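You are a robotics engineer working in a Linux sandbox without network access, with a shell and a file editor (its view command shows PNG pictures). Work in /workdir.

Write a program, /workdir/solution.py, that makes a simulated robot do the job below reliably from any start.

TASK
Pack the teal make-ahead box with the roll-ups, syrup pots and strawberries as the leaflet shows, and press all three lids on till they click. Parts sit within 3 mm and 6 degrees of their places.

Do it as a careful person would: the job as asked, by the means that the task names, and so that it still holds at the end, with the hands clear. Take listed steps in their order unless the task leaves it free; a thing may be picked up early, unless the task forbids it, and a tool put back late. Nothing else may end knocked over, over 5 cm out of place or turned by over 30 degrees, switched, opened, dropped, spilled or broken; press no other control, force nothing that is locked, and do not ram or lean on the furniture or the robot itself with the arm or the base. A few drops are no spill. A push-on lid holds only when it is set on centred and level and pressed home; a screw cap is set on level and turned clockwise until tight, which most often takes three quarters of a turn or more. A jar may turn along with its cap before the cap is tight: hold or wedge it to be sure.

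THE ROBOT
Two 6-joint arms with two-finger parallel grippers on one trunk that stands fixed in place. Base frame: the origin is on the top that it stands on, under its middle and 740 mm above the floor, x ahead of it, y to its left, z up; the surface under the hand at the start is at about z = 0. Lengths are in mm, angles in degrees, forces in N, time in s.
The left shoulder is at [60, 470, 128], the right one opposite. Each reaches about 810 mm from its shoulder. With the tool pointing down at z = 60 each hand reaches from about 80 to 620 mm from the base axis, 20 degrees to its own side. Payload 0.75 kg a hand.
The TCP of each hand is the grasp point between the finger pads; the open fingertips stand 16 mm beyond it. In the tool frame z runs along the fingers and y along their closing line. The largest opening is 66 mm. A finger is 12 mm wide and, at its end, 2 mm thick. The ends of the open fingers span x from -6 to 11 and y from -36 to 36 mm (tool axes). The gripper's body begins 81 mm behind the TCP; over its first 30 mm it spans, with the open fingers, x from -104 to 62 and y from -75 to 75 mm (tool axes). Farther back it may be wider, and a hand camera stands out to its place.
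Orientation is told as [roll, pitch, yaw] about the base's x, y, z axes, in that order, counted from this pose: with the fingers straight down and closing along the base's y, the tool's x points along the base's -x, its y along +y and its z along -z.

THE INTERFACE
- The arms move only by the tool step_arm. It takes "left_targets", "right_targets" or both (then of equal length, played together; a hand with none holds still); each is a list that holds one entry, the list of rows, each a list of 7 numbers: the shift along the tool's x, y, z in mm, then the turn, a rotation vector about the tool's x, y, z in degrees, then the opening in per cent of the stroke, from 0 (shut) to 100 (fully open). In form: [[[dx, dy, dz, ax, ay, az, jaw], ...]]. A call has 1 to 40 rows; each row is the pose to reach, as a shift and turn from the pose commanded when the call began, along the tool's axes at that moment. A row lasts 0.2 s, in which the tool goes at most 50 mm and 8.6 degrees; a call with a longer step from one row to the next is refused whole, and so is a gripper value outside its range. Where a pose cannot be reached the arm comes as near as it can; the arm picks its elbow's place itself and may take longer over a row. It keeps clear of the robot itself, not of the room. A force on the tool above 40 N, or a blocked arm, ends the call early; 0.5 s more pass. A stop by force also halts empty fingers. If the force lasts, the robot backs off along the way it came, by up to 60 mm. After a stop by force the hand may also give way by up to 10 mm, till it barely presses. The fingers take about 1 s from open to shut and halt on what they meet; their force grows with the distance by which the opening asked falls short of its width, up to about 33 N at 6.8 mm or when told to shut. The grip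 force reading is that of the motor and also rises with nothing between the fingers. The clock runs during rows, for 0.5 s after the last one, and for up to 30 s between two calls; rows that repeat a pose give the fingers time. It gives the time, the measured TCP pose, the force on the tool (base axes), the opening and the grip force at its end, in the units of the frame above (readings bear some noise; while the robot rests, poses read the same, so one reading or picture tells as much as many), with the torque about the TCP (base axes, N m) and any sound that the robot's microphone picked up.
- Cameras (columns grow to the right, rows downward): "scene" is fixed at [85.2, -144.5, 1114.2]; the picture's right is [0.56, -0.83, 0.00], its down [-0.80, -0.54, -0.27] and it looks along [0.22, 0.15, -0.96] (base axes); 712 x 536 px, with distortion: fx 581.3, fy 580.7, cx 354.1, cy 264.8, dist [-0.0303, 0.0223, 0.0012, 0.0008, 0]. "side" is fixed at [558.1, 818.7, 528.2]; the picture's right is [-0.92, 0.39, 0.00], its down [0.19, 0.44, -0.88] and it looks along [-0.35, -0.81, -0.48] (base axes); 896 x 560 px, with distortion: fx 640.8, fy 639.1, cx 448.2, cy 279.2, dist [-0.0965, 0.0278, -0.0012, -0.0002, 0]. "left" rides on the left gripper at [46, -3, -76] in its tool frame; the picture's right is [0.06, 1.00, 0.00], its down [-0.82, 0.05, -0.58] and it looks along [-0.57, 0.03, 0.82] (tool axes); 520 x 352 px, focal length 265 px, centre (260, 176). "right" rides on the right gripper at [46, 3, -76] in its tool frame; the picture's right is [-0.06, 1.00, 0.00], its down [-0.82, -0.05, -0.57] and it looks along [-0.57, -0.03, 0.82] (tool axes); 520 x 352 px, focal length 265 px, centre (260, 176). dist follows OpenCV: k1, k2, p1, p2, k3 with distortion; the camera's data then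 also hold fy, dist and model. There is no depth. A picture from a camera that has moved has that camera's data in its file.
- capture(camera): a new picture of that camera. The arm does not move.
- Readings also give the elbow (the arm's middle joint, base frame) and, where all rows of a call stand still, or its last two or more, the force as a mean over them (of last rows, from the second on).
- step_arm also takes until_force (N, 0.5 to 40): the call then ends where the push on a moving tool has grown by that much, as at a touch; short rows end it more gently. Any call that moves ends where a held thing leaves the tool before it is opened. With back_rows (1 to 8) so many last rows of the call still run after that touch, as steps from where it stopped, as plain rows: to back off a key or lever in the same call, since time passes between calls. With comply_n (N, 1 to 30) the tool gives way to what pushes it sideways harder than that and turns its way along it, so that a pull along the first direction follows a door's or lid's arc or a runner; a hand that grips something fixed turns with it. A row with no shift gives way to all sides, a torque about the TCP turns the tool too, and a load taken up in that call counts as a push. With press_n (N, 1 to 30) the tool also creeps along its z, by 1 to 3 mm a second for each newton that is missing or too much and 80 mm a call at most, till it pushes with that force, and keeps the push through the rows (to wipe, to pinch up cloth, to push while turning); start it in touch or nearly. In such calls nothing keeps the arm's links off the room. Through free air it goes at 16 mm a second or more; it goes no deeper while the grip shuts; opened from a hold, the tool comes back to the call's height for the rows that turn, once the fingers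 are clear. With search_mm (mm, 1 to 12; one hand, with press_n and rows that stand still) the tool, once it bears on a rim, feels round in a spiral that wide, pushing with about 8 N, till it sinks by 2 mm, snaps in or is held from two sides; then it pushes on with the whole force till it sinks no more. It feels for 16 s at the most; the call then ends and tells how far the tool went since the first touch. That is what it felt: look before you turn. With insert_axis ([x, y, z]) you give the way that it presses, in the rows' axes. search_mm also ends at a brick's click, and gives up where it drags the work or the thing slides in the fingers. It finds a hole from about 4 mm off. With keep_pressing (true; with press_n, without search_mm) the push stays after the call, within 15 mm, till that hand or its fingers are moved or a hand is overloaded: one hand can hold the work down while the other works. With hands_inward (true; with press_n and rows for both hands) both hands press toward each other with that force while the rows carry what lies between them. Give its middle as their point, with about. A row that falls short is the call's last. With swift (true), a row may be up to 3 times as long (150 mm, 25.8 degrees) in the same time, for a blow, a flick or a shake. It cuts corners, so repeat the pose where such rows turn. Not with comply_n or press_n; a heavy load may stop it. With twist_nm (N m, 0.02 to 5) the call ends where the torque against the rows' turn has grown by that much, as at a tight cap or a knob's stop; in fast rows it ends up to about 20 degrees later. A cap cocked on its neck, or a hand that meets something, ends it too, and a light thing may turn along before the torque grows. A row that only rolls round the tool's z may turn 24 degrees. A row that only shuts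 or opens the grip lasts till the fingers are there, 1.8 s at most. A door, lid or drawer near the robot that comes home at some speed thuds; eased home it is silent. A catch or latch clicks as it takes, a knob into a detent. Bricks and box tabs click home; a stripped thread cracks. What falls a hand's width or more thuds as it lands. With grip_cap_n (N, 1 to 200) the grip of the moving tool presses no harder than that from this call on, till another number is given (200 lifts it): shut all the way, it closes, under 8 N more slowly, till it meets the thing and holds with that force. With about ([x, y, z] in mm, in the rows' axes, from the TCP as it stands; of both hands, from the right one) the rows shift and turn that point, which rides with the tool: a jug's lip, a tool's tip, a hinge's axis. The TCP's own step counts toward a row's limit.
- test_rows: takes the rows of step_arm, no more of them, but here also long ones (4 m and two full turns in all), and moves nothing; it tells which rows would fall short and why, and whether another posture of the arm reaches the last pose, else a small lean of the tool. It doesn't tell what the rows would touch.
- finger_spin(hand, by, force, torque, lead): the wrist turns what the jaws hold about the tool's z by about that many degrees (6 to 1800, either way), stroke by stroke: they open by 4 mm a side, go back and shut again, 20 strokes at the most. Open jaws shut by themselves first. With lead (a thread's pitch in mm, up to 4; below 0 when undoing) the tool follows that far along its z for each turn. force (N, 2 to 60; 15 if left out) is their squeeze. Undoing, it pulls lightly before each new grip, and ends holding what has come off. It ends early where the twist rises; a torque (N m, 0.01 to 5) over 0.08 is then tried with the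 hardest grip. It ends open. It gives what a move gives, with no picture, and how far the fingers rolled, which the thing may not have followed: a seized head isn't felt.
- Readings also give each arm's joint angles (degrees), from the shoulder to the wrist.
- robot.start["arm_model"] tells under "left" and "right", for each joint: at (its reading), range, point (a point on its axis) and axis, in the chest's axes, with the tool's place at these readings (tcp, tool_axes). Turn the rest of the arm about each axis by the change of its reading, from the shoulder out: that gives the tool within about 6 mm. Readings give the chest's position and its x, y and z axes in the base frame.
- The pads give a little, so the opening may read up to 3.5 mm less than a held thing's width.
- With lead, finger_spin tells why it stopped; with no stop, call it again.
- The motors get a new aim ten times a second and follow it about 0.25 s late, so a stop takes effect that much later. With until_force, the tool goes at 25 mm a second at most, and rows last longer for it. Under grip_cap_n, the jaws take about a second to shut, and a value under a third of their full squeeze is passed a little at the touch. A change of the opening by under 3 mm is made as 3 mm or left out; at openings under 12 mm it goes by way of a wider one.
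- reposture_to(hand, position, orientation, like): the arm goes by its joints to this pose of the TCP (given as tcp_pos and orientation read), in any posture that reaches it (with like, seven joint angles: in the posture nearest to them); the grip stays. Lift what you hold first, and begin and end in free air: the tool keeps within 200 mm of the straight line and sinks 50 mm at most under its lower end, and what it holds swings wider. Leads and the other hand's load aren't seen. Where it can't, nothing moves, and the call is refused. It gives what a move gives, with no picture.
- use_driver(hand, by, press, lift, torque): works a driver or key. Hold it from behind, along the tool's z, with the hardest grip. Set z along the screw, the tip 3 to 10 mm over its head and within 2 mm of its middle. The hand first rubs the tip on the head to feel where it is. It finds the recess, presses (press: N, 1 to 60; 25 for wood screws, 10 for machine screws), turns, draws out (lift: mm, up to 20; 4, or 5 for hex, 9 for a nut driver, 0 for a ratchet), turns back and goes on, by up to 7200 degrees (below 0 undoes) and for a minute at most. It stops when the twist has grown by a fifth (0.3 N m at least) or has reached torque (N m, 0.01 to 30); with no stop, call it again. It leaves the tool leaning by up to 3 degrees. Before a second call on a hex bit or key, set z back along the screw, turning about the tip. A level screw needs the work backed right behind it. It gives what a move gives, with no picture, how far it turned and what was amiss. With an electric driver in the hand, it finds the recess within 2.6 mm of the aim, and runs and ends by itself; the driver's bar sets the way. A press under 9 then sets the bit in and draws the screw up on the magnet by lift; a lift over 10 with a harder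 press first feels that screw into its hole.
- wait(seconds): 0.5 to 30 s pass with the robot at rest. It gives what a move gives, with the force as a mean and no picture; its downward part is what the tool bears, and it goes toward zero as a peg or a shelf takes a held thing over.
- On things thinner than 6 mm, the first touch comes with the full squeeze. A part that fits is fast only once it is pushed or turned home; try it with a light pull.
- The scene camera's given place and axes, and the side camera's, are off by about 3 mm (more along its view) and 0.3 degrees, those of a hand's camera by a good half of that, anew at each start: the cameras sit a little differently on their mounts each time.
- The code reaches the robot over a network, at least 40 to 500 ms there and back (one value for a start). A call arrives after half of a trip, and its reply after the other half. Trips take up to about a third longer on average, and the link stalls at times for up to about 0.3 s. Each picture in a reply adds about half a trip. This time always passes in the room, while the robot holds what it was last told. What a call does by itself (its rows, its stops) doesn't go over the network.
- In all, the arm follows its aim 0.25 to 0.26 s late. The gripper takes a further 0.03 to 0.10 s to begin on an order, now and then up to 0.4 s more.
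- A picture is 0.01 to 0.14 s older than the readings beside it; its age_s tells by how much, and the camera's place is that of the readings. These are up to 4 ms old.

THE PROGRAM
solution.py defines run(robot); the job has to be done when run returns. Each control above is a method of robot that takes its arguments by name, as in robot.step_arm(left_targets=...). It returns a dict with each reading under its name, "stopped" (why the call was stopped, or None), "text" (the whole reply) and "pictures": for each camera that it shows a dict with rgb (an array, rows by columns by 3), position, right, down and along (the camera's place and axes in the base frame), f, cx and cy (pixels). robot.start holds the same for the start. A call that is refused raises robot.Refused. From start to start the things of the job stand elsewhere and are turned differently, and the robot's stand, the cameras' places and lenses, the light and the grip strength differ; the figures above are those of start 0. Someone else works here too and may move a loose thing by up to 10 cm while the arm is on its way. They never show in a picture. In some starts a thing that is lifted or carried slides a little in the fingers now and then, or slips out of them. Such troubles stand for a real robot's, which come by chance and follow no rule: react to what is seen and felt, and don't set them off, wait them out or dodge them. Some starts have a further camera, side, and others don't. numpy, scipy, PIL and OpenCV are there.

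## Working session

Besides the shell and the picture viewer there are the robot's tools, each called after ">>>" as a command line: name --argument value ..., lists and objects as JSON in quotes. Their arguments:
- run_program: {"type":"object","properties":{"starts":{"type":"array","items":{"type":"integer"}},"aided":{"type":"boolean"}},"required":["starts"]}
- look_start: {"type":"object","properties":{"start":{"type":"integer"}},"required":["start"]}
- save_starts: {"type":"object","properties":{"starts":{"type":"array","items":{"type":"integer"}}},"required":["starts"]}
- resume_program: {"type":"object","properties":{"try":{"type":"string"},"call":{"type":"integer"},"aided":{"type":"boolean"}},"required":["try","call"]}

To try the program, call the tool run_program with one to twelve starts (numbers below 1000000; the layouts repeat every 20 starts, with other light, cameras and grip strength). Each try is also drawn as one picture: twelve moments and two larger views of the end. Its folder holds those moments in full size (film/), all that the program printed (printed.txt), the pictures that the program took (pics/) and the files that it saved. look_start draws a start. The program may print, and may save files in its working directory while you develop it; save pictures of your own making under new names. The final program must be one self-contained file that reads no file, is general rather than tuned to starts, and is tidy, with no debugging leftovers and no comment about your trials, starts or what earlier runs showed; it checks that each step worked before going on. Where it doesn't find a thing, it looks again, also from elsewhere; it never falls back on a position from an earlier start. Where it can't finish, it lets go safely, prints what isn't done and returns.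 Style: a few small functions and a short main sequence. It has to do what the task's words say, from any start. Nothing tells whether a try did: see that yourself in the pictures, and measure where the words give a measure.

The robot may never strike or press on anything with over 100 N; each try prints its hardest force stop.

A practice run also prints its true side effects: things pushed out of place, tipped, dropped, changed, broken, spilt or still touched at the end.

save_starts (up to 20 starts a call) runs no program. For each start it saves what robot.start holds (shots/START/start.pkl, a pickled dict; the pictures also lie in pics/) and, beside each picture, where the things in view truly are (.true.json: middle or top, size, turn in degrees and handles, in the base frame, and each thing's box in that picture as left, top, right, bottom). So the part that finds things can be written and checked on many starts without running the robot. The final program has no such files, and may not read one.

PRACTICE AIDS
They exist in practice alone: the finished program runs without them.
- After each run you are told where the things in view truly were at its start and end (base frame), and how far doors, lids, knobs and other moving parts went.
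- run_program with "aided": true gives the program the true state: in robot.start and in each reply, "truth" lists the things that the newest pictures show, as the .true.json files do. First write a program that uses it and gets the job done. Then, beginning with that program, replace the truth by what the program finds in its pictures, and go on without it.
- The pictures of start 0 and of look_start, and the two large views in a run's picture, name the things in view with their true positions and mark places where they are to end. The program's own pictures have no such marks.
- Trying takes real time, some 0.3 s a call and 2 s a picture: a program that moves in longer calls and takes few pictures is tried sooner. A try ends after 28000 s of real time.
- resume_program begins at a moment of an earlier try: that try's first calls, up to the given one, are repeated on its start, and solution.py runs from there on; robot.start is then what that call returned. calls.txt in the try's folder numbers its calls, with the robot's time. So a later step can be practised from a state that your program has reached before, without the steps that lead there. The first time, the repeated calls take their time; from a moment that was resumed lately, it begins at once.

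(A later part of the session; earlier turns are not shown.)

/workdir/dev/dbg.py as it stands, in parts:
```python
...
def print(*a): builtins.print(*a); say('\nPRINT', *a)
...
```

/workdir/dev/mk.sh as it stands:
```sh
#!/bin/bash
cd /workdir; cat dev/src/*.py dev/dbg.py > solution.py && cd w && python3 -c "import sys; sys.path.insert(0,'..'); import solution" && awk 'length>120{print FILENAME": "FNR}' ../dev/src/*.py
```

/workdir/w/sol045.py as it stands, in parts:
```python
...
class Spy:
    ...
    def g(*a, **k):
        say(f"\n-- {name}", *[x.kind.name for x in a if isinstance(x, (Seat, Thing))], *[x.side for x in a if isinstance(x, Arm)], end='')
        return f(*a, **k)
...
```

```bash
cd /workdir && cp solution.py dev/final_061.py && cat > dev/judge.py <<'E'
"""judge.py < lines 'start | box x y yaw | long | short | rack | 4 rolls | pot berry pot berry | 2 caps | lid' (x y yaw each)"""
import sys, numpy as np
names=['long','short','rack']+['roll']*4+['pot','berry','pot','berry','cap','cap','lid']
G=dict(long=[(8,0,90)],short=[(60.7,0,0)],rack=[(-54.3,0,0)],roll=[(-54.3,y,0) for y in (64.15,-64.15,26.1,-26.1)],pot=[(82.8,47,None),(82.8,-47,None)],berry=[(36.1,47,90),(36.1,-47,90)],lid=[(0,0,0)]); G['cap']=G['pot']
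for line in sys.stdin:
    v=[float(x) for x in line.replace('|',' ').split()]
    if not v: continue
    P=np.array(v[1:]).reshape(-1,3); b=P[0]; a=np.radians(b[2]); R=np.array([[np.cos(a),np.sin(a)],[-np.sin(a),np.cos(a)]]); W={}
    for n,p in zip(names,P[1:]):
        q=R@(p[:2]-b[:2]); g=min(G[n],key=lambda g:np.hypot(*(q-g[:2]))); e=np.hypot(*(q-g[:2])); per=360 if n=='berry' else 180
        y=0 if g[2] is None else abs((p[2]-b[2]-g[2]+per/2)%per-per/2); W[n]=np.maximum(W.get(n,(0,0)),(e,y))
    m=np.max(list(W.values()),0); print(int(v[0]),'OK ' if m[0]<=3 and m[1]<=6 else 'OUT',' '.join('%s %.1f/%.0f'%(n,*w) for n,w in W.items()))
E
python3 dev/judge.py <<'E'
200 187 6 -90 187 -2 0 187 -55 -90 187 60 90 214 62 90 161 61 -90 251 60 -90 122 60 -90 141 -76 0 142 -31 3 235 -76 0 234 -28 0 235 -76 0 141 -76 0 188 6 -90
201 196 2 -90 195 -6 180 195 -57 -90 196 57 -90 221 57 -90 171 56 -90 261 56 -90 131 57 -90 148 -79 0 150 -35 2 243 -81 0 242 -33 0 242 -81 0 148 -79 0 196 2 -90
202 190 74 -90 190 66 180 190 14 -90 190 129 -90 216 129 -90 165 128 -90 255 130 -90 126 129 -89 143 -8 0 144 38 0 237 -9 0 236 37 0 237 -9 0 143 -8 0 190 74 90
203 195 4 -90 196 -5 0 195 -57 -90 195 59 -90 222 58 90 168 59 -90 260 57 -90 130 59 -90 148 -78 0 148 -31 -1 241 -78 0 242 -31 0 242 -79 0 148 -78 0 195 4 -90
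204 191 5 -91 191 -2 -1 190 -56 -91 191 60 -90 216 59 -90 166 60 -90 255 60 -91 126 60 -90 143 -76 0 144 -31 2 238 -77 0 236 -30 -1 238 -77 0 143 -76 0 191 6 -91
205 194 7 -90 194 -1 0 194 -54 -91 194 61 -91 221 60 90 169 60 -91 259 60 -91 131 63 -90 146 -75 0 148 -30 2 240 -76 0 241 -32 0 240 -76 0 146 -75 0 194 7 -90
206 198 0 -90 198 -8 180 198 -60 -90 199 54 -90 225 54 -91 172 54 -90 262 55 -90 134 54 -90 151 -83 0 151 -37 1 245 -84 0 244 -37 4 246 -85 0 151 -83 0 198 0 -90
207 199 71 -90 199 63 180 199 11 -90 199 126 -90 224 126 -90 172 126 -90 262 126 -90 134 127 -90 152 -11 0 151 36 -1 246 -11 0 245 37 -2 246 -11 0 152 -11 0 199 71 -90
208 195 8 -89 195 -1 -179 196 -53 -89 194 62 -89 220 61 91 169 60 -89 259 62 -89 129 61 -89 150 -75 0 149 -29 1 243 -74 0 243 -28 2 243 -74 0 150 -75 0 195 8 -89
209 197 73 -91 196 64 179 196 13 -91 197 127 -90 222 127 -90 171 127 -90 262 127 -90 133 128 -90 148 -10 0 150 36 0 243 -10 0 243 35 -1 243 -10 0 149 -10 0 197 73 -91
210 203 27 -90 203 19 0 203 -33 -90 203 82 -90 228 82 -90 178 81 -90 266 82 -90 138 83 -90 156 -56 0 157 -9 -1 251 -55 0 249 -8 -2 251 -55 0 157 -56 0 203 27 -90
211 196 10 -90 196 2 0 196 -50 -90 195 64 -89 220 65 -89 168 64 -89 260 64 -89 130 64 -89 149 -72 0 149 -26 -1 243 -72 0 241 -26 2 243 -72 0 149 -72 0 196 10 -90
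E
```

```text
200 OK  long 0.0/0 short 0.3/0 rack 0.3/0 roll 1.9/0 pot 1.3/0 berry 2.2/3 cap 1.3/0 lid 1.0/0
201 OK  long 1.0/0 short 2.0/0 rack 0.7/0 roll 1.3/0 pot 2.1/0 berry 1.5/2 cap 2.1/0 lid 0.0/0
202 OK  long 0.0/0 short 0.7/0 rack 0.7/0 roll 1.9/1 pot 0.8/0 berry 1.3/0 cap 0.8/0 lid 0.0/0
203 OK  long 1.4/0 short 0.3/0 rack 0.7/0 roll 1.6/0 pot 1.3/0 berry 1.1/1 cap 0.8/0 lid 0.0/0
204 OK  long 1.0/0 short 0.3/0 rack 1.2/1 roll 2.1/1 pot 2.2/0 berry 2.4/3 cap 2.2/0 lid 1.0/0
205 OK  long 0.0/0 short 0.3/1 rack 0.3/1 roll 2.1/1 pot 1.3/0 berry 2.9/2 cap 1.3/0 lid 0.0/0
206 OK  long 0.0/0 short 0.7/0 rack 1.0/0 roll 0.9/1 pot 1.2/0 berry 1.3/4 cap 2.4/0 lid 0.0/0
207 OK  long 0.0/0 short 0.7/0 rack 0.7/0 roll 1.9/0 pot 0.8/0 berry 2.3/2 cap 0.8/0 lid 0.0/0
208 OK  long 1.0/0 short 0.3/0 rack 0.3/0 roll 2.1/0 pot 0.8/0 berry 0.8/1 cap 0.8/0 lid 0.0/0
209 OK  long 1.3/0 short 0.7/0 rack 1.0/1 roll 2.1/1 pot 1.2/0 berry 1.8/1 cap 1.1/0 lid 0.0/0
210 OK  long 0.0/0 short 0.7/0 rack 0.7/0 roll 1.9/0 pot 1.3/0 berry 1.5/2 cap 1.3/0 lid 0.0/0
211 OK  long 0.0/0 short 0.7/0 rack 1.0/1 roll 2.2/1 pot 0.8/0 berry 2.0/2 cap 0.8/0 lid 0.0/0
```

View /workdir/runs/061_start205/film.png

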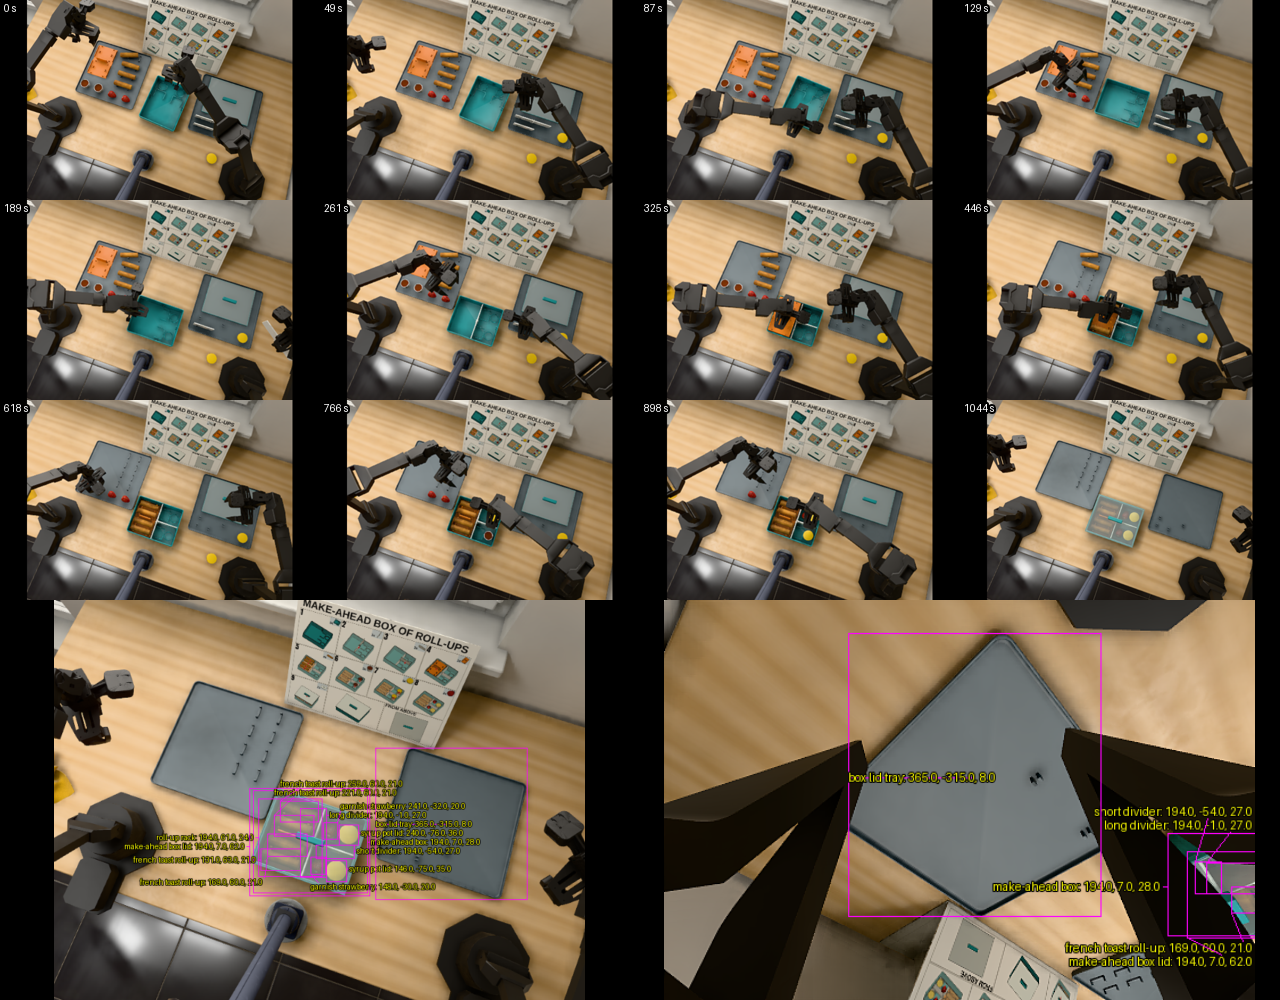

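```bash
cd /workdir && for s in 200 202 203 205 208; do echo == $s; grep -v -E "s (step_arm|capture)$" runs/061_start$s/calls.txt | head; done; ls runs/061_start200/pics | wc -l; ls runs/061_start200/pics | tail -4; for r in 049 050 052 053 054 055 058; do for f in runs/${r}_*/trace.txt; do awk -v f=$f '/^-- (fill)/{k=$0} /^-- /{s=$2} /^PRINT.*left the tool/{print substr(f,6,12), k, s}' $f; done; done
```

```text
== 200
== 202
== 203
== 205
== 208
482
664_right.json
664_right.png
665_left.json
665_left.png
049_start127 -- fill box carry
049_start129 -- fill strawberry carry
050_start127 -- fill syrup pot carry
050_start133 -- fill syrup pot grasp
054_start157 -- fill box lid carry
055_start162 -- fill box carry
055_start162 -- fill roll-up carry
058_start174 -- fill box carry
058_start174 -- fill syrup pot grasp
```

```bash
cd /workdir && dev/mk.sh && cat dev/sum.py | cut -c1-200 | head -30
```

```text
"""sum.py RUNPREFIX: short account of each try"""
import sys, glob, re
for d in sorted(glob.glob(f'/workdir/runs/{sys.argv[1]}*')):
    try: L=open(d+'/trace.txt').read().split('\n')
    except Exception: continue
    print('==',d.split('/')[-1], [l for l in L if l.startswith('  #')][-1].split()[:2]); seat=''; call=''; step=''
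    for l in L:
        if l.startswith('-- fill'): seat=l[8:]
        elif l.startswith('-- '): step=l[3:].split()[0]
        if l.startswith('  #'): call=l.split()[0]
        if l.startswith('PRINT') and 'is packed' not in l: print('  ',call,seat,'/',step,':',l[6:130])
        if l.startswith('CHECK') and 'False' in l and 'tries 0' not in l: print('  ',call,l[6:170])
        if 'heard' in l and 'snap' not in l: print('  ',call,seat,l[l.index('heard'):][:60])
        m=re.search(r'F\[([^]]*)\]',l)
        if m and 'press_n' not in l and step!='press':
            F=[float(x) for x in m.group(1).split(',')]
            if sum(f*f for f in F)**.5>14: print('  ',call,seat,'/',step,'F',F)
```

>>> run_program --starts '[200,202,203,205,208,212,213,214,215,216,217,218]' --aided true

```text
start 200: the program ran to its end; ended at 1081 s after 650 calls; force stops 0; side effects: none; picture: runs/062_start200/film.png
truly, at the start (base frame, mm): make-ahead box middle [344.0, -11.0, 28.0], turned -83.0 degrees; long divider middle [283.0, -260.0, 27.0], turned -90.0 degrees; short divider middle [243.0, -225.0, 27.0], turned -90.0 degrees; roll-up rack middle [395.0, 359.0, 24.0], turned 87.0 degrees; french toast roll-up middle [484.0, 225.0, 22.0], turned -90.0 degrees; french toast roll-up middle [428.0, 225.0, 22.0], turned -90.0 degrees; french toast roll-up middle [372.0, 225.0, 22.0], turned -90.0 degrees; french toast roll-up middle [316.0, 225.0, 22.0], turned -90.0 degrees; syrup pot middle [260.0, 410.0, 21.0], turned -90.0 degrees; garnish strawberry middle [253.0, 260.0, 21.0], turned -90.0 degrees; syrup pot middle [260.0, 335.0, 21.0], turned -90.0 degrees; garnish strawberry middle [253.0, 185.0, 21.0], turned -90.0 degrees; syrup pot lid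 middle [264.0, -447.0, 9.0], turned -79.0 degrees; make-ahead box lid middle [415.0, -315.0, 18.0], turned -90.0 degrees; roll-up tray middle [365.0, 295.0, 9.0], turned -90.0 degrees; make-ahead box leaflet middle [630.0, -10.0, 133.0], turned -90.0 degrees
truly, at the end (base frame, mm): make-ahead box middle [185.0, 6.0, 28.0], turned -90.0 degrees; long divider middle [185.0, -2.0, 27.0], turned 0.0 degrees; short divider middle [185.0, -54.0, 27.0], turned -90.0 degrees; roll-up rack middle [185.0, 59.0, 24.0], turned 90.0 degrees; french toast roll-up middle [212.0, 61.0, 21.0], turned 90.0 degrees; french toast roll-up middle [158.0, 61.0, 21.0], turned -90.0 degrees; french toast roll-up middle [248.0, 60.0, 21.0], turned -90.0 degrees; french toast roll-up middle [120.0, 59.0, 21.0], turned -90.0 degrees; syrup pot middle [138.0, -76.0, 21.0], turned -135.0 degrees; garnish strawberry middle [137.0, -30.0, 20.0], turned -1.0 degrees; syrup pot middle [232.0, -77.0, 21.0], turned -61.0 degrees; garnish strawberry middle [232.0, -29.0, 20.0], turned 1.0 degrees; syrup pot lid middle [231.0, -77.0, 36.0], turned 145.0 degrees; syrup pot lid middle [138.0, -76.0, 35.0], turned -54.0 degrees; make-ahead box lid middle [185.0, 6.0, 62.0], turned -90.0 degrees; box lid tray middle [365.0, -315.0, 8.0], turned -90.0 degrees
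Setback: the box has tipped in the fingers
Setback: stopped in row 9 (left hand): the held thing left the tool; the commanded pose is now the measured one
The box is packed and its three lids have clicked.

start 202: the program ran to its end; ended at 1243 s after 748 calls; force stops 0; side effects: none; picture: runs/062_start202/film.png
truly, at the start (base frame, mm): make-ahead box middle [314.0, 85.0, 28.0], turned -93.0 degrees; long divider middle [283.0, -160.0, 27.0], turned -90.0 degrees; short divider middle [243.0, -125.0, 27.0], turned -90.0 degrees; roll-up rack middle [400.0, 489.0, 24.0], turned -90.0 degrees; french toast roll-up middle [474.0, 334.0, 22.0], turned -90.0 degrees; french toast roll-up middle [418.0, 334.0, 22.0], turned -90.0 degrees; french toast roll-up middle [362.0, 334.0, 22.0], turned -90.0 degrees; french toast roll-up middle [306.0, 334.0, 22.0], turned -90.0 degrees; syrup pot middle [250.0, 519.0, 21.0], turned -90.0 degrees; garnish strawberry middle [244.0, 369.0, 21.0], turned -90.0 degrees; syrup pot middle [266.0, 442.0, 21.0], turned -26.0 degrees; garnish strawberry middle [244.0, 294.0, 21.0], turned -90.0 degrees; syrup pot lid middle [104.0, -283.0, 5.0], turned -76.0 degrees; syrup pot lid middle [255.0, -325.0, 9.0], turned -90.0 degrees; make-ahead box lid middle [411.0, -180.0, 18.0], turned 89.0 degrees; box lid tray middle [365.0, -215.0, 8.0], turned -90.0 degrees
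truly, at the end (base frame, mm): make-ahead box middle [184.0, 77.0, 28.0], turned -91.0 degrees; long divider middle [185.0, 68.0, 27.0], turned 179.0 degrees; short divider middle [183.0, 16.0, 27.0], turned -91.0 degrees; roll-up rack middle [186.0, 131.0, 24.0], turned -91.0 degrees; french toast roll-up middle [211.0, 131.0, 21.0], turned -90.0 degrees; french toast roll-up middle [160.0, 132.0, 21.0], turned -91.0 degrees; french toast roll-up middle [250.0, 132.0, 21.0], turned -91.0 degrees; french toast roll-up middle [121.0, 132.0, 21.0], turned -90.0 degrees; syrup pot middle [136.0, -5.0, 21.0], turned 166.0 degrees; garnish strawberry middle [137.0, 41.0, 20.0], turned 0.0 degrees; syrup pot middle [230.0, -6.0, 21.0], turned -69.0 degrees; garnish strawberry middle [230.0, 41.0, 20.0], turned -2.0 degrees; syrup pot lid middle [230.0, -6.0, 36.0], turned -47.0 degrees; syrup pot lid middle [136.0, -5.0, 35.0], turned -44.0 degrees; make-ahead box lid middle [184.0, 77.0, 62.0], turned 89.0 degrees; roll-up tray middle [355.0, 404.0, 9.0], turned -90.0 degrees
Setback: the strawberry is not where it was
Setback: the fingers do not get round the strawberry
Setback: the fingers do not get round the strawberry
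Setback: the fingers do not get round the strawberry
Setback: the fingers do not get round the strawberry
The box is packed and its three lids have clicked.

start 203: the program ran to its end; ended at 1043 s after 623 calls; force stops 0; side effects: none; picture: runs/062_start203/film.png
truly, at the start (base frame, mm): make-ahead box middle [363.0, -5.0, 28.0], turned -92.0 degrees; long divider middle [283.0, -260.0, 27.0], turned -90.0 degrees; short divider middle [243.0, -225.0, 27.0], turned -90.0 degrees; roll-up rack middle [410.0, 380.0, 24.0], turned -90.0 degrees; french toast roll-up middle [484.0, 225.0, 22.0], turned -90.0 degrees; french toast roll-up middle [428.0, 225.0, 22.0], turned -90.0 degrees; french toast roll-up middle [372.0, 225.0, 22.0], turned -90.0 degrees; french toast roll-up middle [316.0, 225.0, 22.0], turned -90.0 degrees; syrup pot middle [239.0, 432.0, 21.0], turned -100.0 degrees; garnish strawberry middle [253.0, 260.0, 21.0], turned -90.0 degrees; syrup pot middle [260.0, 335.0, 21.0], turned -90.0 degrees; garnish strawberry middle [253.0, 185.0, 21.0], turned -90.0 degrees; syrup pot lid middle [139.0, -303.0, 5.0], turned 36.0 degrees; syrup pot lid middle [255.0, -425.0, 9.0], turned -90.0 degrees; make-ahead box lid middle [415.0, -315.0, 18.0], turned -90.0 degrees; roll-up tray middle [365.0, 295.0, 9.0], turned -90.0 degrees
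truly, at the end (base frame, mm): make-ahead box middle [195.0, 3.0, 28.0], turned -90.0 degrees; long divider middle [195.0, -4.0, 27.0], turned 0.0 degrees; short divider middle [195.0, -57.0, 27.0], turned -90.0 degrees; roll-up rack middle [195.0, 57.0, 24.0], turned -90.0 degrees; french toast roll-up middle [220.0, 58.0, 21.0], turned -90.0 degrees; french toast roll-up middle [168.0, 58.0, 21.0], turned -90.0 degrees; french toast roll-up middle [258.0, 58.0, 21.0], turned -90.0 degrees; french toast roll-up middle [130.0, 58.0, 21.0], turned -90.0 degrees; syrup pot middle [148.0, -80.0, 21.0], turned -175.0 degrees; garnish strawberry middle [149.0, -34.0, 20.0], turned 3.0 degrees; syrup pot middle [243.0, -79.0, 21.0], turned -60.0 degrees; garnish strawberry middle [243.0, -32.0, 20.0], turned -1.0 degrees; syrup pot lid middle [243.0, -79.0, 35.0], turned 97.0 degrees; syrup pot lid middle [148.0, -80.0, 36.0], turned -58.0 degrees; make-ahead box lid middle [195.0, 3.0, 63.0], turned -90.0 degrees; box lid tray middle [365.0, -315.0, 8.0], turned -90.0 degrees
Setback: the pot lid is not where it was
Setback: the pot lid is not where it was
The box is packed and its three lids have clicked.

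start 205: the program ran to its end; ended at 978 s after 624 calls; force stops 0; side effects: none; picture: runs/062_start205/film.png
truly, at the start (base frame, mm): make-ahead box middle [294.0, -12.0, 28.0], turned -5.0 degrees; long divider middle [283.0, -260.0, 27.0], turned -90.0 degrees; short divider middle [243.0, -225.0, 27.0], turned -90.0 degrees; roll-up rack middle [410.0, 380.0, 24.0], turned -90.0 degrees; french toast roll-up middle [485.0, 254.0, 22.0], turned 108.0 degrees; french toast roll-up middle [430.0, 225.0, 22.0], turned -90.0 degrees; french toast roll-up middle [374.0, 225.0, 22.0], turned -90.0 degrees; french toast roll-up middle [318.0, 225.0, 22.0], turned -90.0 degrees; syrup pot middle [260.0, 410.0, 21.0], turned -90.0 degrees; garnish strawberry middle [253.0, 260.0, 21.0], turned -90.0 degrees; syrup pot middle [260.0, 335.0, 21.0], turned -90.0 degrees; garnish strawberry middle [253.0, 185.0, 21.0], turned -90.0 degrees; syrup pot lid middle [112.0, -308.0, 5.0], turned -100.0 degrees; syrup pot lid middle [255.0, -425.0, 9.0], turned -90.0 degrees; make-ahead box lid middle [415.0, -315.0, 18.0], turned -90.0 degrees; roll-up tray middle [365.0, 295.0, 9.0], turned -90.0 degrees
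truly, at the end (base frame, mm): make-ahead box middle [198.0, 1.0, 28.0], turned -91.0 degrees; long divider middle [199.0, -7.0, 27.0], turned 0.0 degrees; short divider middle [198.0, -60.0, 27.0], turned -91.0 degrees; roll-up rack middle [197.0, 55.0, 24.0], turned -90.0 degrees; french toast roll-up middle [224.0, 55.0, 21.0], turned 90.0 degrees; french toast roll-up middle [172.0, 55.0, 21.0], turned -90.0 degrees; french toast roll-up middle [262.0, 54.0, 21.0], turned -90.0 degrees; french toast roll-up middle [134.0, 56.0, 21.0], turned -90.0 degrees; syrup pot middle [151.0, -81.0, 21.0], turned -121.0 degrees; garnish strawberry middle [151.0, -35.0, 20.0], turned -4.0 degrees; syrup pot middle [244.0, -82.0, 21.0], turned -45.0 degrees; garnish strawberry middle [244.0, -37.0, 20.0], turned 3.0 degrees; syrup pot lid middle [244.0, -82.0, 36.0], turned -70.0 degrees; syrup pot lid middle [151.0, -81.0, 35.0], turned -30.0 degrees; make-ahead box lid middle [198.0, 1.0, 63.0], turned -90.0 degrees; box lid tray middle [365.0, -315.0, 8.0], turned -90.0 degrees
The box is packed and its three lids have clicked.

start 208: the program ran to its end; ended at 1097 s after 658 calls; force stops 0; side effects: none; picture: runs/062_start208/film.png
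truly, at the start (base frame, mm): make-ahead box middle [363.0, -12.0, 28.0], turned -23.0 degrees; long divider middle [283.0, -260.0, 27.0], turned -90.0 degrees; short divider middle [243.0, -225.0, 27.0], turned -90.0 degrees; roll-up rack middle [410.0, 380.0, 24.0], turned -90.0 degrees; french toast roll-up middle [484.0, 225.0, 22.0], turned -90.0 degrees; french toast roll-up middle [428.0, 225.0, 22.0], turned -90.0 degrees; french toast roll-up middle [372.0, 225.0, 22.0], turned -90.0 degrees; french toast roll-up middle [316.0, 225.0, 22.0], turned -90.0 degrees; syrup pot middle [260.0, 410.0, 21.0], turned -90.0 degrees; garnish strawberry middle [253.0, 260.0, 21.0], turned -90.0 degrees; syrup pot middle [260.0, 335.0, 21.0], turned -90.0 degrees; garnish strawberry middle [253.0, 185.0, 21.0], turned -90.0 degrees; syrup pot lid middle [54.0, -272.0, 5.0], turned 47.0 degrees; syrup pot lid middle [255.0, -425.0, 9.0], turned -90.0 degrees; make-ahead box lid middle [415.0, -315.0, 18.0], turned -90.0 degrees; roll-up tray middle [365.0, 295.0, 9.0], turned -90.0 degrees
truly, at the end (base frame, mm): make-ahead box middle [195.0, 8.0, 28.0], turned -90.0 degrees; long divider middle [195.0, 0.0, 27.0], turned -180.0 degrees; short divider middle [195.0, -52.0, 27.0], turned -89.0 degrees; roll-up rack middle [194.0, 62.0, 24.0], turned -89.0 degrees; french toast roll-up middle [221.0, 63.0, 21.0], turned 91.0 degrees; french toast roll-up middle [167.0, 62.0, 21.0], turned -89.0 degrees; french toast roll-up middle [257.0, 63.0, 21.0], turned -89.0 degrees; french toast roll-up middle [129.0, 62.0, 21.0], turned -89.0 degrees; syrup pot middle [149.0, -74.0, 21.0], turned -154.0 degrees; garnish strawberry middle [149.0, -28.0, 20.0], turned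 2.0 degrees; syrup pot middle [243.0, -73.0, 21.0], turned -60.0 degrees; garnish strawberry middle [242.0, -29.0, 20.0], turned 1.0 degrees; syrup pot lid middle [243.0, -73.0, 36.0], turned 137.0 degrees; syrup pot lid middle [149.0, -74.0, 35.0], turned -37.0 degrees; make-ahead box lid middle [195.0, 8.0, 62.0], turned -90.0 degrees; box lid tray middle [365.0, -315.0, 8.0], turned -90.0 degrees
Setback: the roll-up has tipped in the fingers
Setback: the strawberry is not where it was
The box is packed and its three lids have clicked.

start 212: the program ran to its end; ended at 974 s after 563 calls; force stops 0; side effects: none; picture: runs/062_start212/film.png
truly, at the start (base frame, mm): make-ahead box middle [266.0, -33.0, 28.0], turned -7.0 degrees; long divider middle [283.0, -260.0, 27.0], turned -90.0 degrees; short divider middle [243.0, -225.0, 27.0], turned -90.0 degrees; roll-up rack middle [410.0, 380.0, 24.0], turned -90.0 degrees; french toast roll-up middle [484.0, 225.0, 22.0], turned -90.0 degrees; french toast roll-up middle [428.0, 225.0, 22.0], turned -90.0 degrees; french toast roll-up middle [372.0, 225.0, 22.0], turned -90.0 degrees; french toast roll-up middle [316.0, 225.0, 22.0], turned -90.0 degrees; syrup pot middle [260.0, 410.0, 21.0], turned -90.0 degrees; garnish strawberry middle [253.0, 260.0, 21.0], turned -90.0 degrees; syrup pot middle [260.0, 335.0, 21.0], turned -90.0 degrees; garnish strawberry middle [253.0, 185.0, 21.0], turned -90.0 degrees; syrup pot lid middle [135.0, -312.0, 5.0], turned -47.0 degrees; syrup pot lid middle [255.0, -425.0, 9.0], turned -90.0 degrees; make-ahead box lid middle [415.0, -315.0, 18.0], turned -90.0 degrees; roll-up tray middle [365.0, 295.0, 9.0], turned -90.0 degrees
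truly, at the end (base frame, mm): make-ahead box middle [197.0, 4.0, 28.0], turned -90.0 degrees; long divider middle [196.0, -3.0, 27.0], turned 0.0 degrees; short divider middle [197.0, -56.0, 27.0], turned -90.0 degrees; roll-up rack middle [197.0, 58.0, 24.0], turned -90.0 degrees; french toast roll-up middle [222.0, 58.0, 21.0], turned -90.0 degrees; french toast roll-up middle [170.0, 59.0, 21.0], turned -90.0 degrees; french toast roll-up middle [260.0, 58.0, 21.0], turned -90.0 degrees; french toast roll-up middle [133.0, 59.0, 21.0], turned -90.0 degrees; syrup pot middle [150.0, -78.0, 21.0], turned -136.0 degrees; garnish strawberry middle [150.0, -30.0, 20.0], turned -2.0 degrees; syrup pot middle [244.0, -79.0, 21.0], turned -46.0 degrees; garnish strawberry middle [243.0, -31.0, 20.0], turned 2.0 degrees; syrup pot lid middle [244.0, -79.0, 36.0], turned 13.0 degrees; syrup pot lid middle [150.0, -78.0, 36.0], turned -15.0 degrees; make-ahead box lid middle [197.0, 5.0, 63.0], turned -90.0 degrees; box lid tray middle [365.0, -315.0, 8.0], turned -90.0 degrees
The box is packed and its three lids have clicked.

start 213: the program ran to its end; ended at 1324 s after 684 calls; force stops 0; side effects: none; picture: runs/062_start213/film.png
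truly, at the start (base frame, mm): make-ahead box middle [271.0, -3.0, 28.0], turned 164.0 degrees; long divider middle [283.0, -260.0, 27.0], turned -90.0 degrees; short divider middle [243.0, -225.0, 27.0], turned -90.0 degrees; roll-up rack middle [410.0, 380.0, 24.0], turned -90.0 degrees; french toast roll-up middle [484.0, 225.0, 22.0], turned -90.0 degrees; french toast roll-up middle [428.0, 225.0, 22.0], turned -90.0 degrees; french toast roll-up middle [372.0, 225.0, 22.0], turned -90.0 degrees; french toast roll-up middle [316.0, 225.0, 22.0], turned -90.0 degrees; syrup pot middle [260.0, 410.0, 21.0], turned -90.0 degrees; garnish strawberry middle [253.0, 260.0, 21.0], turned -90.0 degrees; syrup pot middle [260.0, 335.0, 21.0], turned -90.0 degrees; garnish strawberry middle [253.0, 185.0, 21.0], turned -90.0 degrees; syrup pot lid middle [98.0, -278.0, 5.0], turned -92.0 degrees; syrup pot lid middle [267.0, -443.0, 9.0], turned -104.0 degrees; make-ahead box lid middle [415.0, -315.0, 18.0], turned -90.0 degrees; roll-up tray middle [365.0, 295.0, 9.0], turned -90.0 degrees
truly, at the end (base frame, mm): make-ahead box middle [194.0, 4.0, 28.0], turned -90.0 degrees; long divider middle [194.0, -4.0, 27.0], turned -180.0 degrees; short divider middle [195.0, -56.0, 27.0], turned -90.0 degrees; roll-up rack middle [194.0, 58.0, 24.0], turned -90.0 degrees; french toast roll-up middle [219.0, 57.0, 21.0], turned 90.0 degrees; french toast roll-up middle [167.0, 58.0, 21.0], turned -90.0 degrees; french toast roll-up middle [257.0, 58.0, 21.0], turned -90.0 degrees; french toast roll-up middle [129.0, 59.0, 21.0], turned -90.0 degrees; syrup pot middle [147.0, -78.0, 21.0], turned -119.0 degrees; garnish strawberry middle [148.0, -33.0, 20.0], turned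 0.0 degrees; syrup pot middle [242.0, -79.0, 21.0], turned -44.0 degrees; garnish strawberry middle [243.0, -33.0, 20.0], turned 2.0 degrees; syrup pot lid middle [242.0, -78.0, 36.0], turned -62.0 degrees; syrup pot lid middle [147.0, -78.0, 35.0], turned -59.0 degrees; make-ahead box lid middle [194.0, 4.0, 62.0], turned -90.0 degrees; box lid tray middle [365.0, -315.0, 8.0], turned -90.0 degrees
The box is packed and its three lids have clicked.

start 214: the program ran to its end; ended at 1107 s after 572 calls; force stops 0; side effects: none; picture: runs/062_start214/film.png
truly, at the start (base frame, mm): make-ahead box middle [345.0, 90.0, 28.0], turned -90.0 degrees; long divider middle [283.0, -160.0, 27.0], turned -90.0 degrees; short divider middle [243.0, -125.0, 27.0], turned -90.0 degrees; roll-up rack middle [410.0, 480.0, 24.0], turned -90.0 degrees; french toast roll-up middle [484.0, 325.0, 22.0], turned -90.0 degrees; french toast roll-up middle [428.0, 325.0, 22.0], turned -90.0 degrees; french toast roll-up middle [372.0, 325.0, 22.0], turned -90.0 degrees; french toast roll-up middle [316.0, 325.0, 22.0], turned -90.0 degrees; syrup pot middle [260.0, 510.0, 21.0], turned -90.0 degrees; garnish strawberry middle [253.0, 360.0, 21.0], turned -90.0 degrees; syrup pot middle [260.0, 435.0, 21.0], turned -90.0 degrees; garnish strawberry middle [253.0, 285.0, 21.0], turned -90.0 degrees; syrup pot lid middle [74.0, -246.0, 5.0], turned 179.0 degrees; syrup pot lid middle [255.0, -325.0, 9.0], turned -90.0 degrees; make-ahead box lid middle [415.0, -215.0, 18.0], turned -90.0 degrees; roll-up tray middle [365.0, 395.0, 9.0], turned -90.0 degrees
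truly, at the end (base frame, mm): make-ahead box middle [199.0, 71.0, 28.0], turned -90.0 degrees; long divider middle [199.0, 64.0, 27.0], turned 180.0 degrees; short divider middle [199.0, 11.0, 27.0], turned -90.0 degrees; roll-up rack middle [199.0, 126.0, 24.0], turned -90.0 degrees; french toast roll-up middle [224.0, 126.0, 21.0], turned -90.0 degrees; french toast roll-up middle [174.0, 127.0, 21.0], turned -90.0 degrees; french toast roll-up middle [264.0, 126.0, 21.0], turned -90.0 degrees; french toast roll-up middle [134.0, 127.0, 21.0], turned -90.0 degrees; syrup pot middle [153.0, -11.0, 21.0], turned 165.0 degrees; garnish strawberry middle [151.0, 35.0, 20.0], turned 0.0 degrees; syrup pot middle [246.0, -11.0, 21.0], turned -136.0 degrees; garnish strawberry middle [245.0, 36.0, 20.0], turned -1.0 degrees; syrup pot lid middle [246.0, -11.0, 35.0], turned -122.0 degrees; syrup pot lid middle [153.0, -11.0, 36.0], turned -45.0 degrees; make-ahead box lid middle [199.0, 72.0, 63.0], turned -90.0 degrees; roll-up tray middle [365.0, 395.0, 9.0], turned -90.0 degrees
The box is packed and its three lids have clicked.

start 215: the program ran to its end; ended at 978 s after 596 calls; force stops 0; side effects: none; picture: runs/062_start215/film.png
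truly, at the start (base frame, mm): make-ahead box middle [336.0, -10.0, 28.0], turned -84.0 degrees; long divider middle [283.0, -260.0, 27.0], turned -90.0 degrees; short divider middle [243.0, -225.0, 27.0], turned -90.0 degrees; roll-up rack middle [410.0, 380.0, 24.0], turned -90.0 degrees; french toast roll-up middle [484.0, 225.0, 22.0], turned -90.0 degrees; french toast roll-up middle [428.0, 225.0, 22.0], turned -90.0 degrees; french toast roll-up middle [372.0, 225.0, 22.0], turned -90.0 degrees; french toast roll-up middle [316.0, 225.0, 22.0], turned -90.0 degrees; syrup pot middle [254.0, 420.0, 21.0], turned -49.0 degrees; garnish strawberry middle [253.0, 260.0, 21.0], turned -90.0 degrees; syrup pot middle [260.0, 335.0, 21.0], turned -90.0 degrees; garnish strawberry middle [253.0, 185.0, 21.0], turned -90.0 degrees; syrup pot lid middle [132.0, -354.0, 5.0], turned 161.0 degrees; syrup pot lid middle [255.0, -425.0, 9.0], turned -90.0 degrees; make-ahead box lid middle [415.0, -315.0, 18.0], turned -90.0 degrees; make-ahead box leaflet middle [630.0, -10.0, 133.0], turned -90.0 degrees
truly, at the end (base frame, mm): make-ahead box middle [190.0, 1.0, 28.0], turned -90.0 degrees; long divider middle [190.0, -6.0, 27.0], turned 0.0 degrees; short divider middle [189.0, -59.0, 27.0], turned -90.0 degrees; roll-up rack middle [190.0, 55.0, 24.0], turned -90.0 degrees; french toast roll-up middle [218.0, 54.0, 21.0], turned 90.0 degrees; french toast roll-up middle [165.0, 55.0, 21.0], turned -90.0 degrees; french toast roll-up middle [255.0, 54.0, 21.0], turned -90.0 degrees; french toast roll-up middle [126.0, 57.0, 21.0], turned -90.0 degrees; syrup pot middle [143.0, -81.0, 21.0], turned -111.0 degrees; garnish strawberry middle [143.0, -36.0, 20.0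], turned -1.0 degrees; syrup pot middle [238.0, -81.0, 21.0], turned -61.0 degrees; garnish strawberry middle [236.0, -35.0, 20.0], turned -1.0 degrees; syrup pot lid middle [238.0, -81.0, 35.0], turned -139.0 degrees; syrup pot lid middle [143.0, -81.0, 35.0], turned -15.0 degrees; make-ahead box lid middle [190.0, 2.0, 63.0], turned -90.0 degrees; box lid tray middle [365.0, -315.0, 8.0], turned -90.0 degrees
The box is packed and its three lids have clicked.

start 216: the program ran to its end; ended at 1214 s after 619 calls; force stops 0; side effects: none; picture: runs/062_start216/film.png
truly, at the start (base frame, mm): make-ahead box middle [338.0, 88.0, 28.0], turned -96.0 degrees; long divider middle [283.0, -160.0, 27.0], turned -90.0 degrees; short divider middle [243.0, -125.0, 27.0], turned -90.0 degrees; roll-up rack middle [410.0, 480.0, 24.0], turned -90.0 degrees; french toast roll-up middle [484.0, 325.0, 22.0], turned -90.0 degrees; french toast roll-up middle [428.0, 325.0, 22.0], turned -90.0 degrees; french toast roll-up middle [372.0, 325.0, 22.0], turned -90.0 degrees; french toast roll-up middle [316.0, 325.0, 22.0], turned -90.0 degrees; syrup pot middle [281.0, 517.0, 21.0], turned -117.0 degrees; garnish strawberry middle [253.0, 360.0, 21.0], turned -90.0 degrees; syrup pot middle [260.0, 435.0, 21.0], turned -90.0 degrees; garnish strawberry middle [253.0, 285.0, 21.0], turned -90.0 degrees; syrup pot lid middle [75.0, -299.0, 5.0], turned -66.0 degrees; syrup pot lid middle [247.0, -334.0, 9.0], turned -33.0 degrees; make-ahead box lid middle [415.0, -215.0, 18.0], turned -90.0 degrees; box lid tray middle [365.0, -215.0, 8.0], turned -90.0 degrees
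truly, at the end (base frame, mm): make-ahead box middle [223.0, 74.0, 28.0], turned -90.0 degrees; long divider middle [223.0, 66.0, 27.0], turned 180.0 degrees; short divider middle [223.0, 13.0, 27.0], turned -90.0 degrees; roll-up rack middle [223.0, 128.0, 24.0], turned -91.0 degrees; french toast roll-up middle [248.0, 128.0, 21.0], turned -91.0 degrees; french toast roll-up middle [197.0, 128.0, 21.0], turned -91.0 degrees; french toast roll-up middle [287.0, 127.0, 21.0], turned -90.0 degrees; french toast roll-up middle [158.0, 129.0, 21.0], turned -91.0 degrees; syrup pot middle [175.0, -8.0, 21.0], turned 154.0 degrees; garnish strawberry middle [176.0, 39.0, 20.0], turned -1.0 degrees; syrup pot middle [269.0, -9.0, 21.0], turned -134.0 degrees; garnish strawberry middle [269.0, 36.0, 20.0], turned 4.0 degrees; syrup pot lid middle [175.0, -8.0, 35.0], turned -97.0 degrees; syrup pot lid middle [269.0, -9.0, 36.0], turned 12.0 degrees; make-ahead box lid middle [223.0, 74.0, 62.0], turned -90.0 degrees; roll-up tray middle [365.0, 395.0, 9.0], turned -90.0 degrees
Setback: stopped in row 6 (left hand): the held thing left the tool; the commanded pose is now the measured one
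The box is packed and its three lids have clicked.

start 217: the program ran to its end; ended at 1019 s after 603 calls; force stops 0; side effects: none; picture: runs/062_start217/film.png
truly, at the start (base frame, mm): make-ahead box middle [348.0, -3.0, 28.0], turned -1.0 degrees; long divider middle [205.0, -293.0, 23.0], turned 92.0 degrees; short divider middle [243.0, -225.0, 27.0], turned -90.0 degrees; roll-up rack middle [410.0, 380.0, 24.0], turned -90.0 degrees; french toast roll-up middle [484.0, 225.0, 22.0], turned -90.0 degrees; french toast roll-up middle [428.0, 225.0, 22.0], turned -90.0 degrees; french toast roll-up middle [372.0, 225.0, 22.0], turned -90.0 degrees; french toast roll-up middle [316.0, 225.0, 22.0], turned -90.0 degrees; syrup pot middle [260.0, 410.0, 21.0], turned -90.0 degrees; garnish strawberry middle [253.0, 260.0, 21.0], turned -90.0 degrees; syrup pot middle [260.0, 335.0, 21.0], turned -90.0 degrees; garnish strawberry middle [253.0, 185.0, 21.0], turned -90.0 degrees; syrup pot lid middle [100.0, -339.0, 5.0], turned -159.0 degrees; syrup pot lid middle [255.0, -425.0, 9.0], turned -90.0 degrees; make-ahead box lid middle [415.0, -315.0, 18.0], turned -90.0 degrees; roll-up tray middle [365.0, 295.0, 9.0], turned -90.0 degrees
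truly, at the end (base frame, mm): make-ahead box middle [193.0, 5.0, 28.0], turned -90.0 degrees; long divider middle [194.0, -3.0, 27.0], turned 0.0 degrees; short divider middle [193.0, -55.0, 27.0], turned -90.0 degrees; roll-up rack middle [193.0, 60.0, 24.0], turned -90.0 degrees; french toast roll-up middle [220.0, 60.0, 21.0], turned 90.0 degrees; french toast roll-up middle [168.0, 60.0, 21.0], turned -91.0 degrees; french toast roll-up middle [258.0, 59.0, 21.0], turned -90.0 degrees; french toast roll-up middle [128.0, 61.0, 21.0], turned -90.0 degrees; syrup pot middle [146.0, -77.0, 21.0], turned -135.0 degrees; garnish strawberry middle [149.0, -31.0, 20.0], turned -1.0 degrees; syrup pot middle [241.0, -77.0, 21.0], turned -44.0 degrees; garnish strawberry middle [240.0, -30.0, 20.0], turned 0.0 degrees; syrup pot lid middle [241.0, -77.0, 35.0], turned -99.0 degrees; syrup pot lid middle [146.0, -77.0, 35.0], turned -30.0 degrees; make-ahead box lid middle [193.0, 5.0, 62.0], turned -90.0 degrees; box lid tray middle [366.0, -315.0, 8.0], turned -90.0 degrees
The box is packed and its three lids have clicked.

start 218: the program ran to its end; ended at 984 s after 585 calls; force stops 0; side effects: none; picture: runs/062_start218/film.png
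truly, at the start (base frame, mm): make-ahead box middle [339.0, 92.0, 28.0], turned 7.0 degrees; long divider middle [162.0, -201.0, 23.0], turned -113.0 degrees; short divider middle [243.0, -125.0, 27.0], turned -90.0 degrees; roll-up rack middle [410.0, 480.0, 24.0], turned -90.0 degrees; french toast roll-up middle [484.0, 325.0, 22.0], turned -90.0 degrees; french toast roll-up middle [428.0, 325.0, 22.0], turned -90.0 degrees; french toast roll-up middle [372.0, 325.0, 22.0], turned -90.0 degrees; french toast roll-up middle [316.0, 325.0, 22.0], turned -90.0 degrees; syrup pot middle [260.0, 510.0, 21.0], turned -90.0 degrees; garnish strawberry middle [253.0, 360.0, 21.0], turned -90.0 degrees; syrup pot middle [260.0, 435.0, 21.0], turned -90.0 degrees; garnish strawberry middle [253.0, 285.0, 21.0], turned -90.0 degrees; syrup pot lid middle [245.0, -245.0, 9.0], turned -90.0 degrees; syrup pot lid middle [255.0, -325.0, 9.0], turned -90.0 degrees; make-ahead box lid middle [415.0, -215.0, 18.0], turned -90.0 degrees; box lid tray middle [365.0, -215.0, 8.0], turned -90.0 degrees
truly, at the end (base frame, mm): make-ahead box middle [196.0, 77.0, 28.0], turned -90.0 degrees; long divider middle [196.0, 69.0, 27.0], turned 0.0 degrees; short divider middle [197.0, 17.0, 27.0], turned -90.0 degrees; roll-up rack middle [197.0, 131.0, 24.0], turned -90.0 degrees; french toast roll-up middle [222.0, 132.0, 21.0], turned -90.0 degrees; french toast roll-up middle [170.0, 131.0, 21.0], turned -90.0 degrees; french toast roll-up middle [262.0, 130.0, 21.0], turned -90.0 degrees; french toast roll-up middle [132.0, 131.0, 21.0], turned -90.0 degrees; syrup pot middle [150.0, -6.0, 21.0], turned 165.0 degrees; garnish strawberry middle [149.0, 41.0, 20.0], turned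 2.0 degrees; syrup pot middle [243.0, -7.0, 21.0], turned -135.0 degrees; garnish strawberry middle [244.0, 41.0, 20.0], turned -1.0 degrees; syrup pot lid middle [243.0, -7.0, 36.0], turned -75.0 degrees; syrup pot lid middle [150.0, -6.0, 36.0], turned -45.0 degrees; make-ahead box lid middle [197.0, 77.0, 63.0], turned -90.0 degrees; roll-up tray middle [365.0, 395.0, 9.0], turned -90.0 degrees
The box is packed and its three lids have clicked.
```

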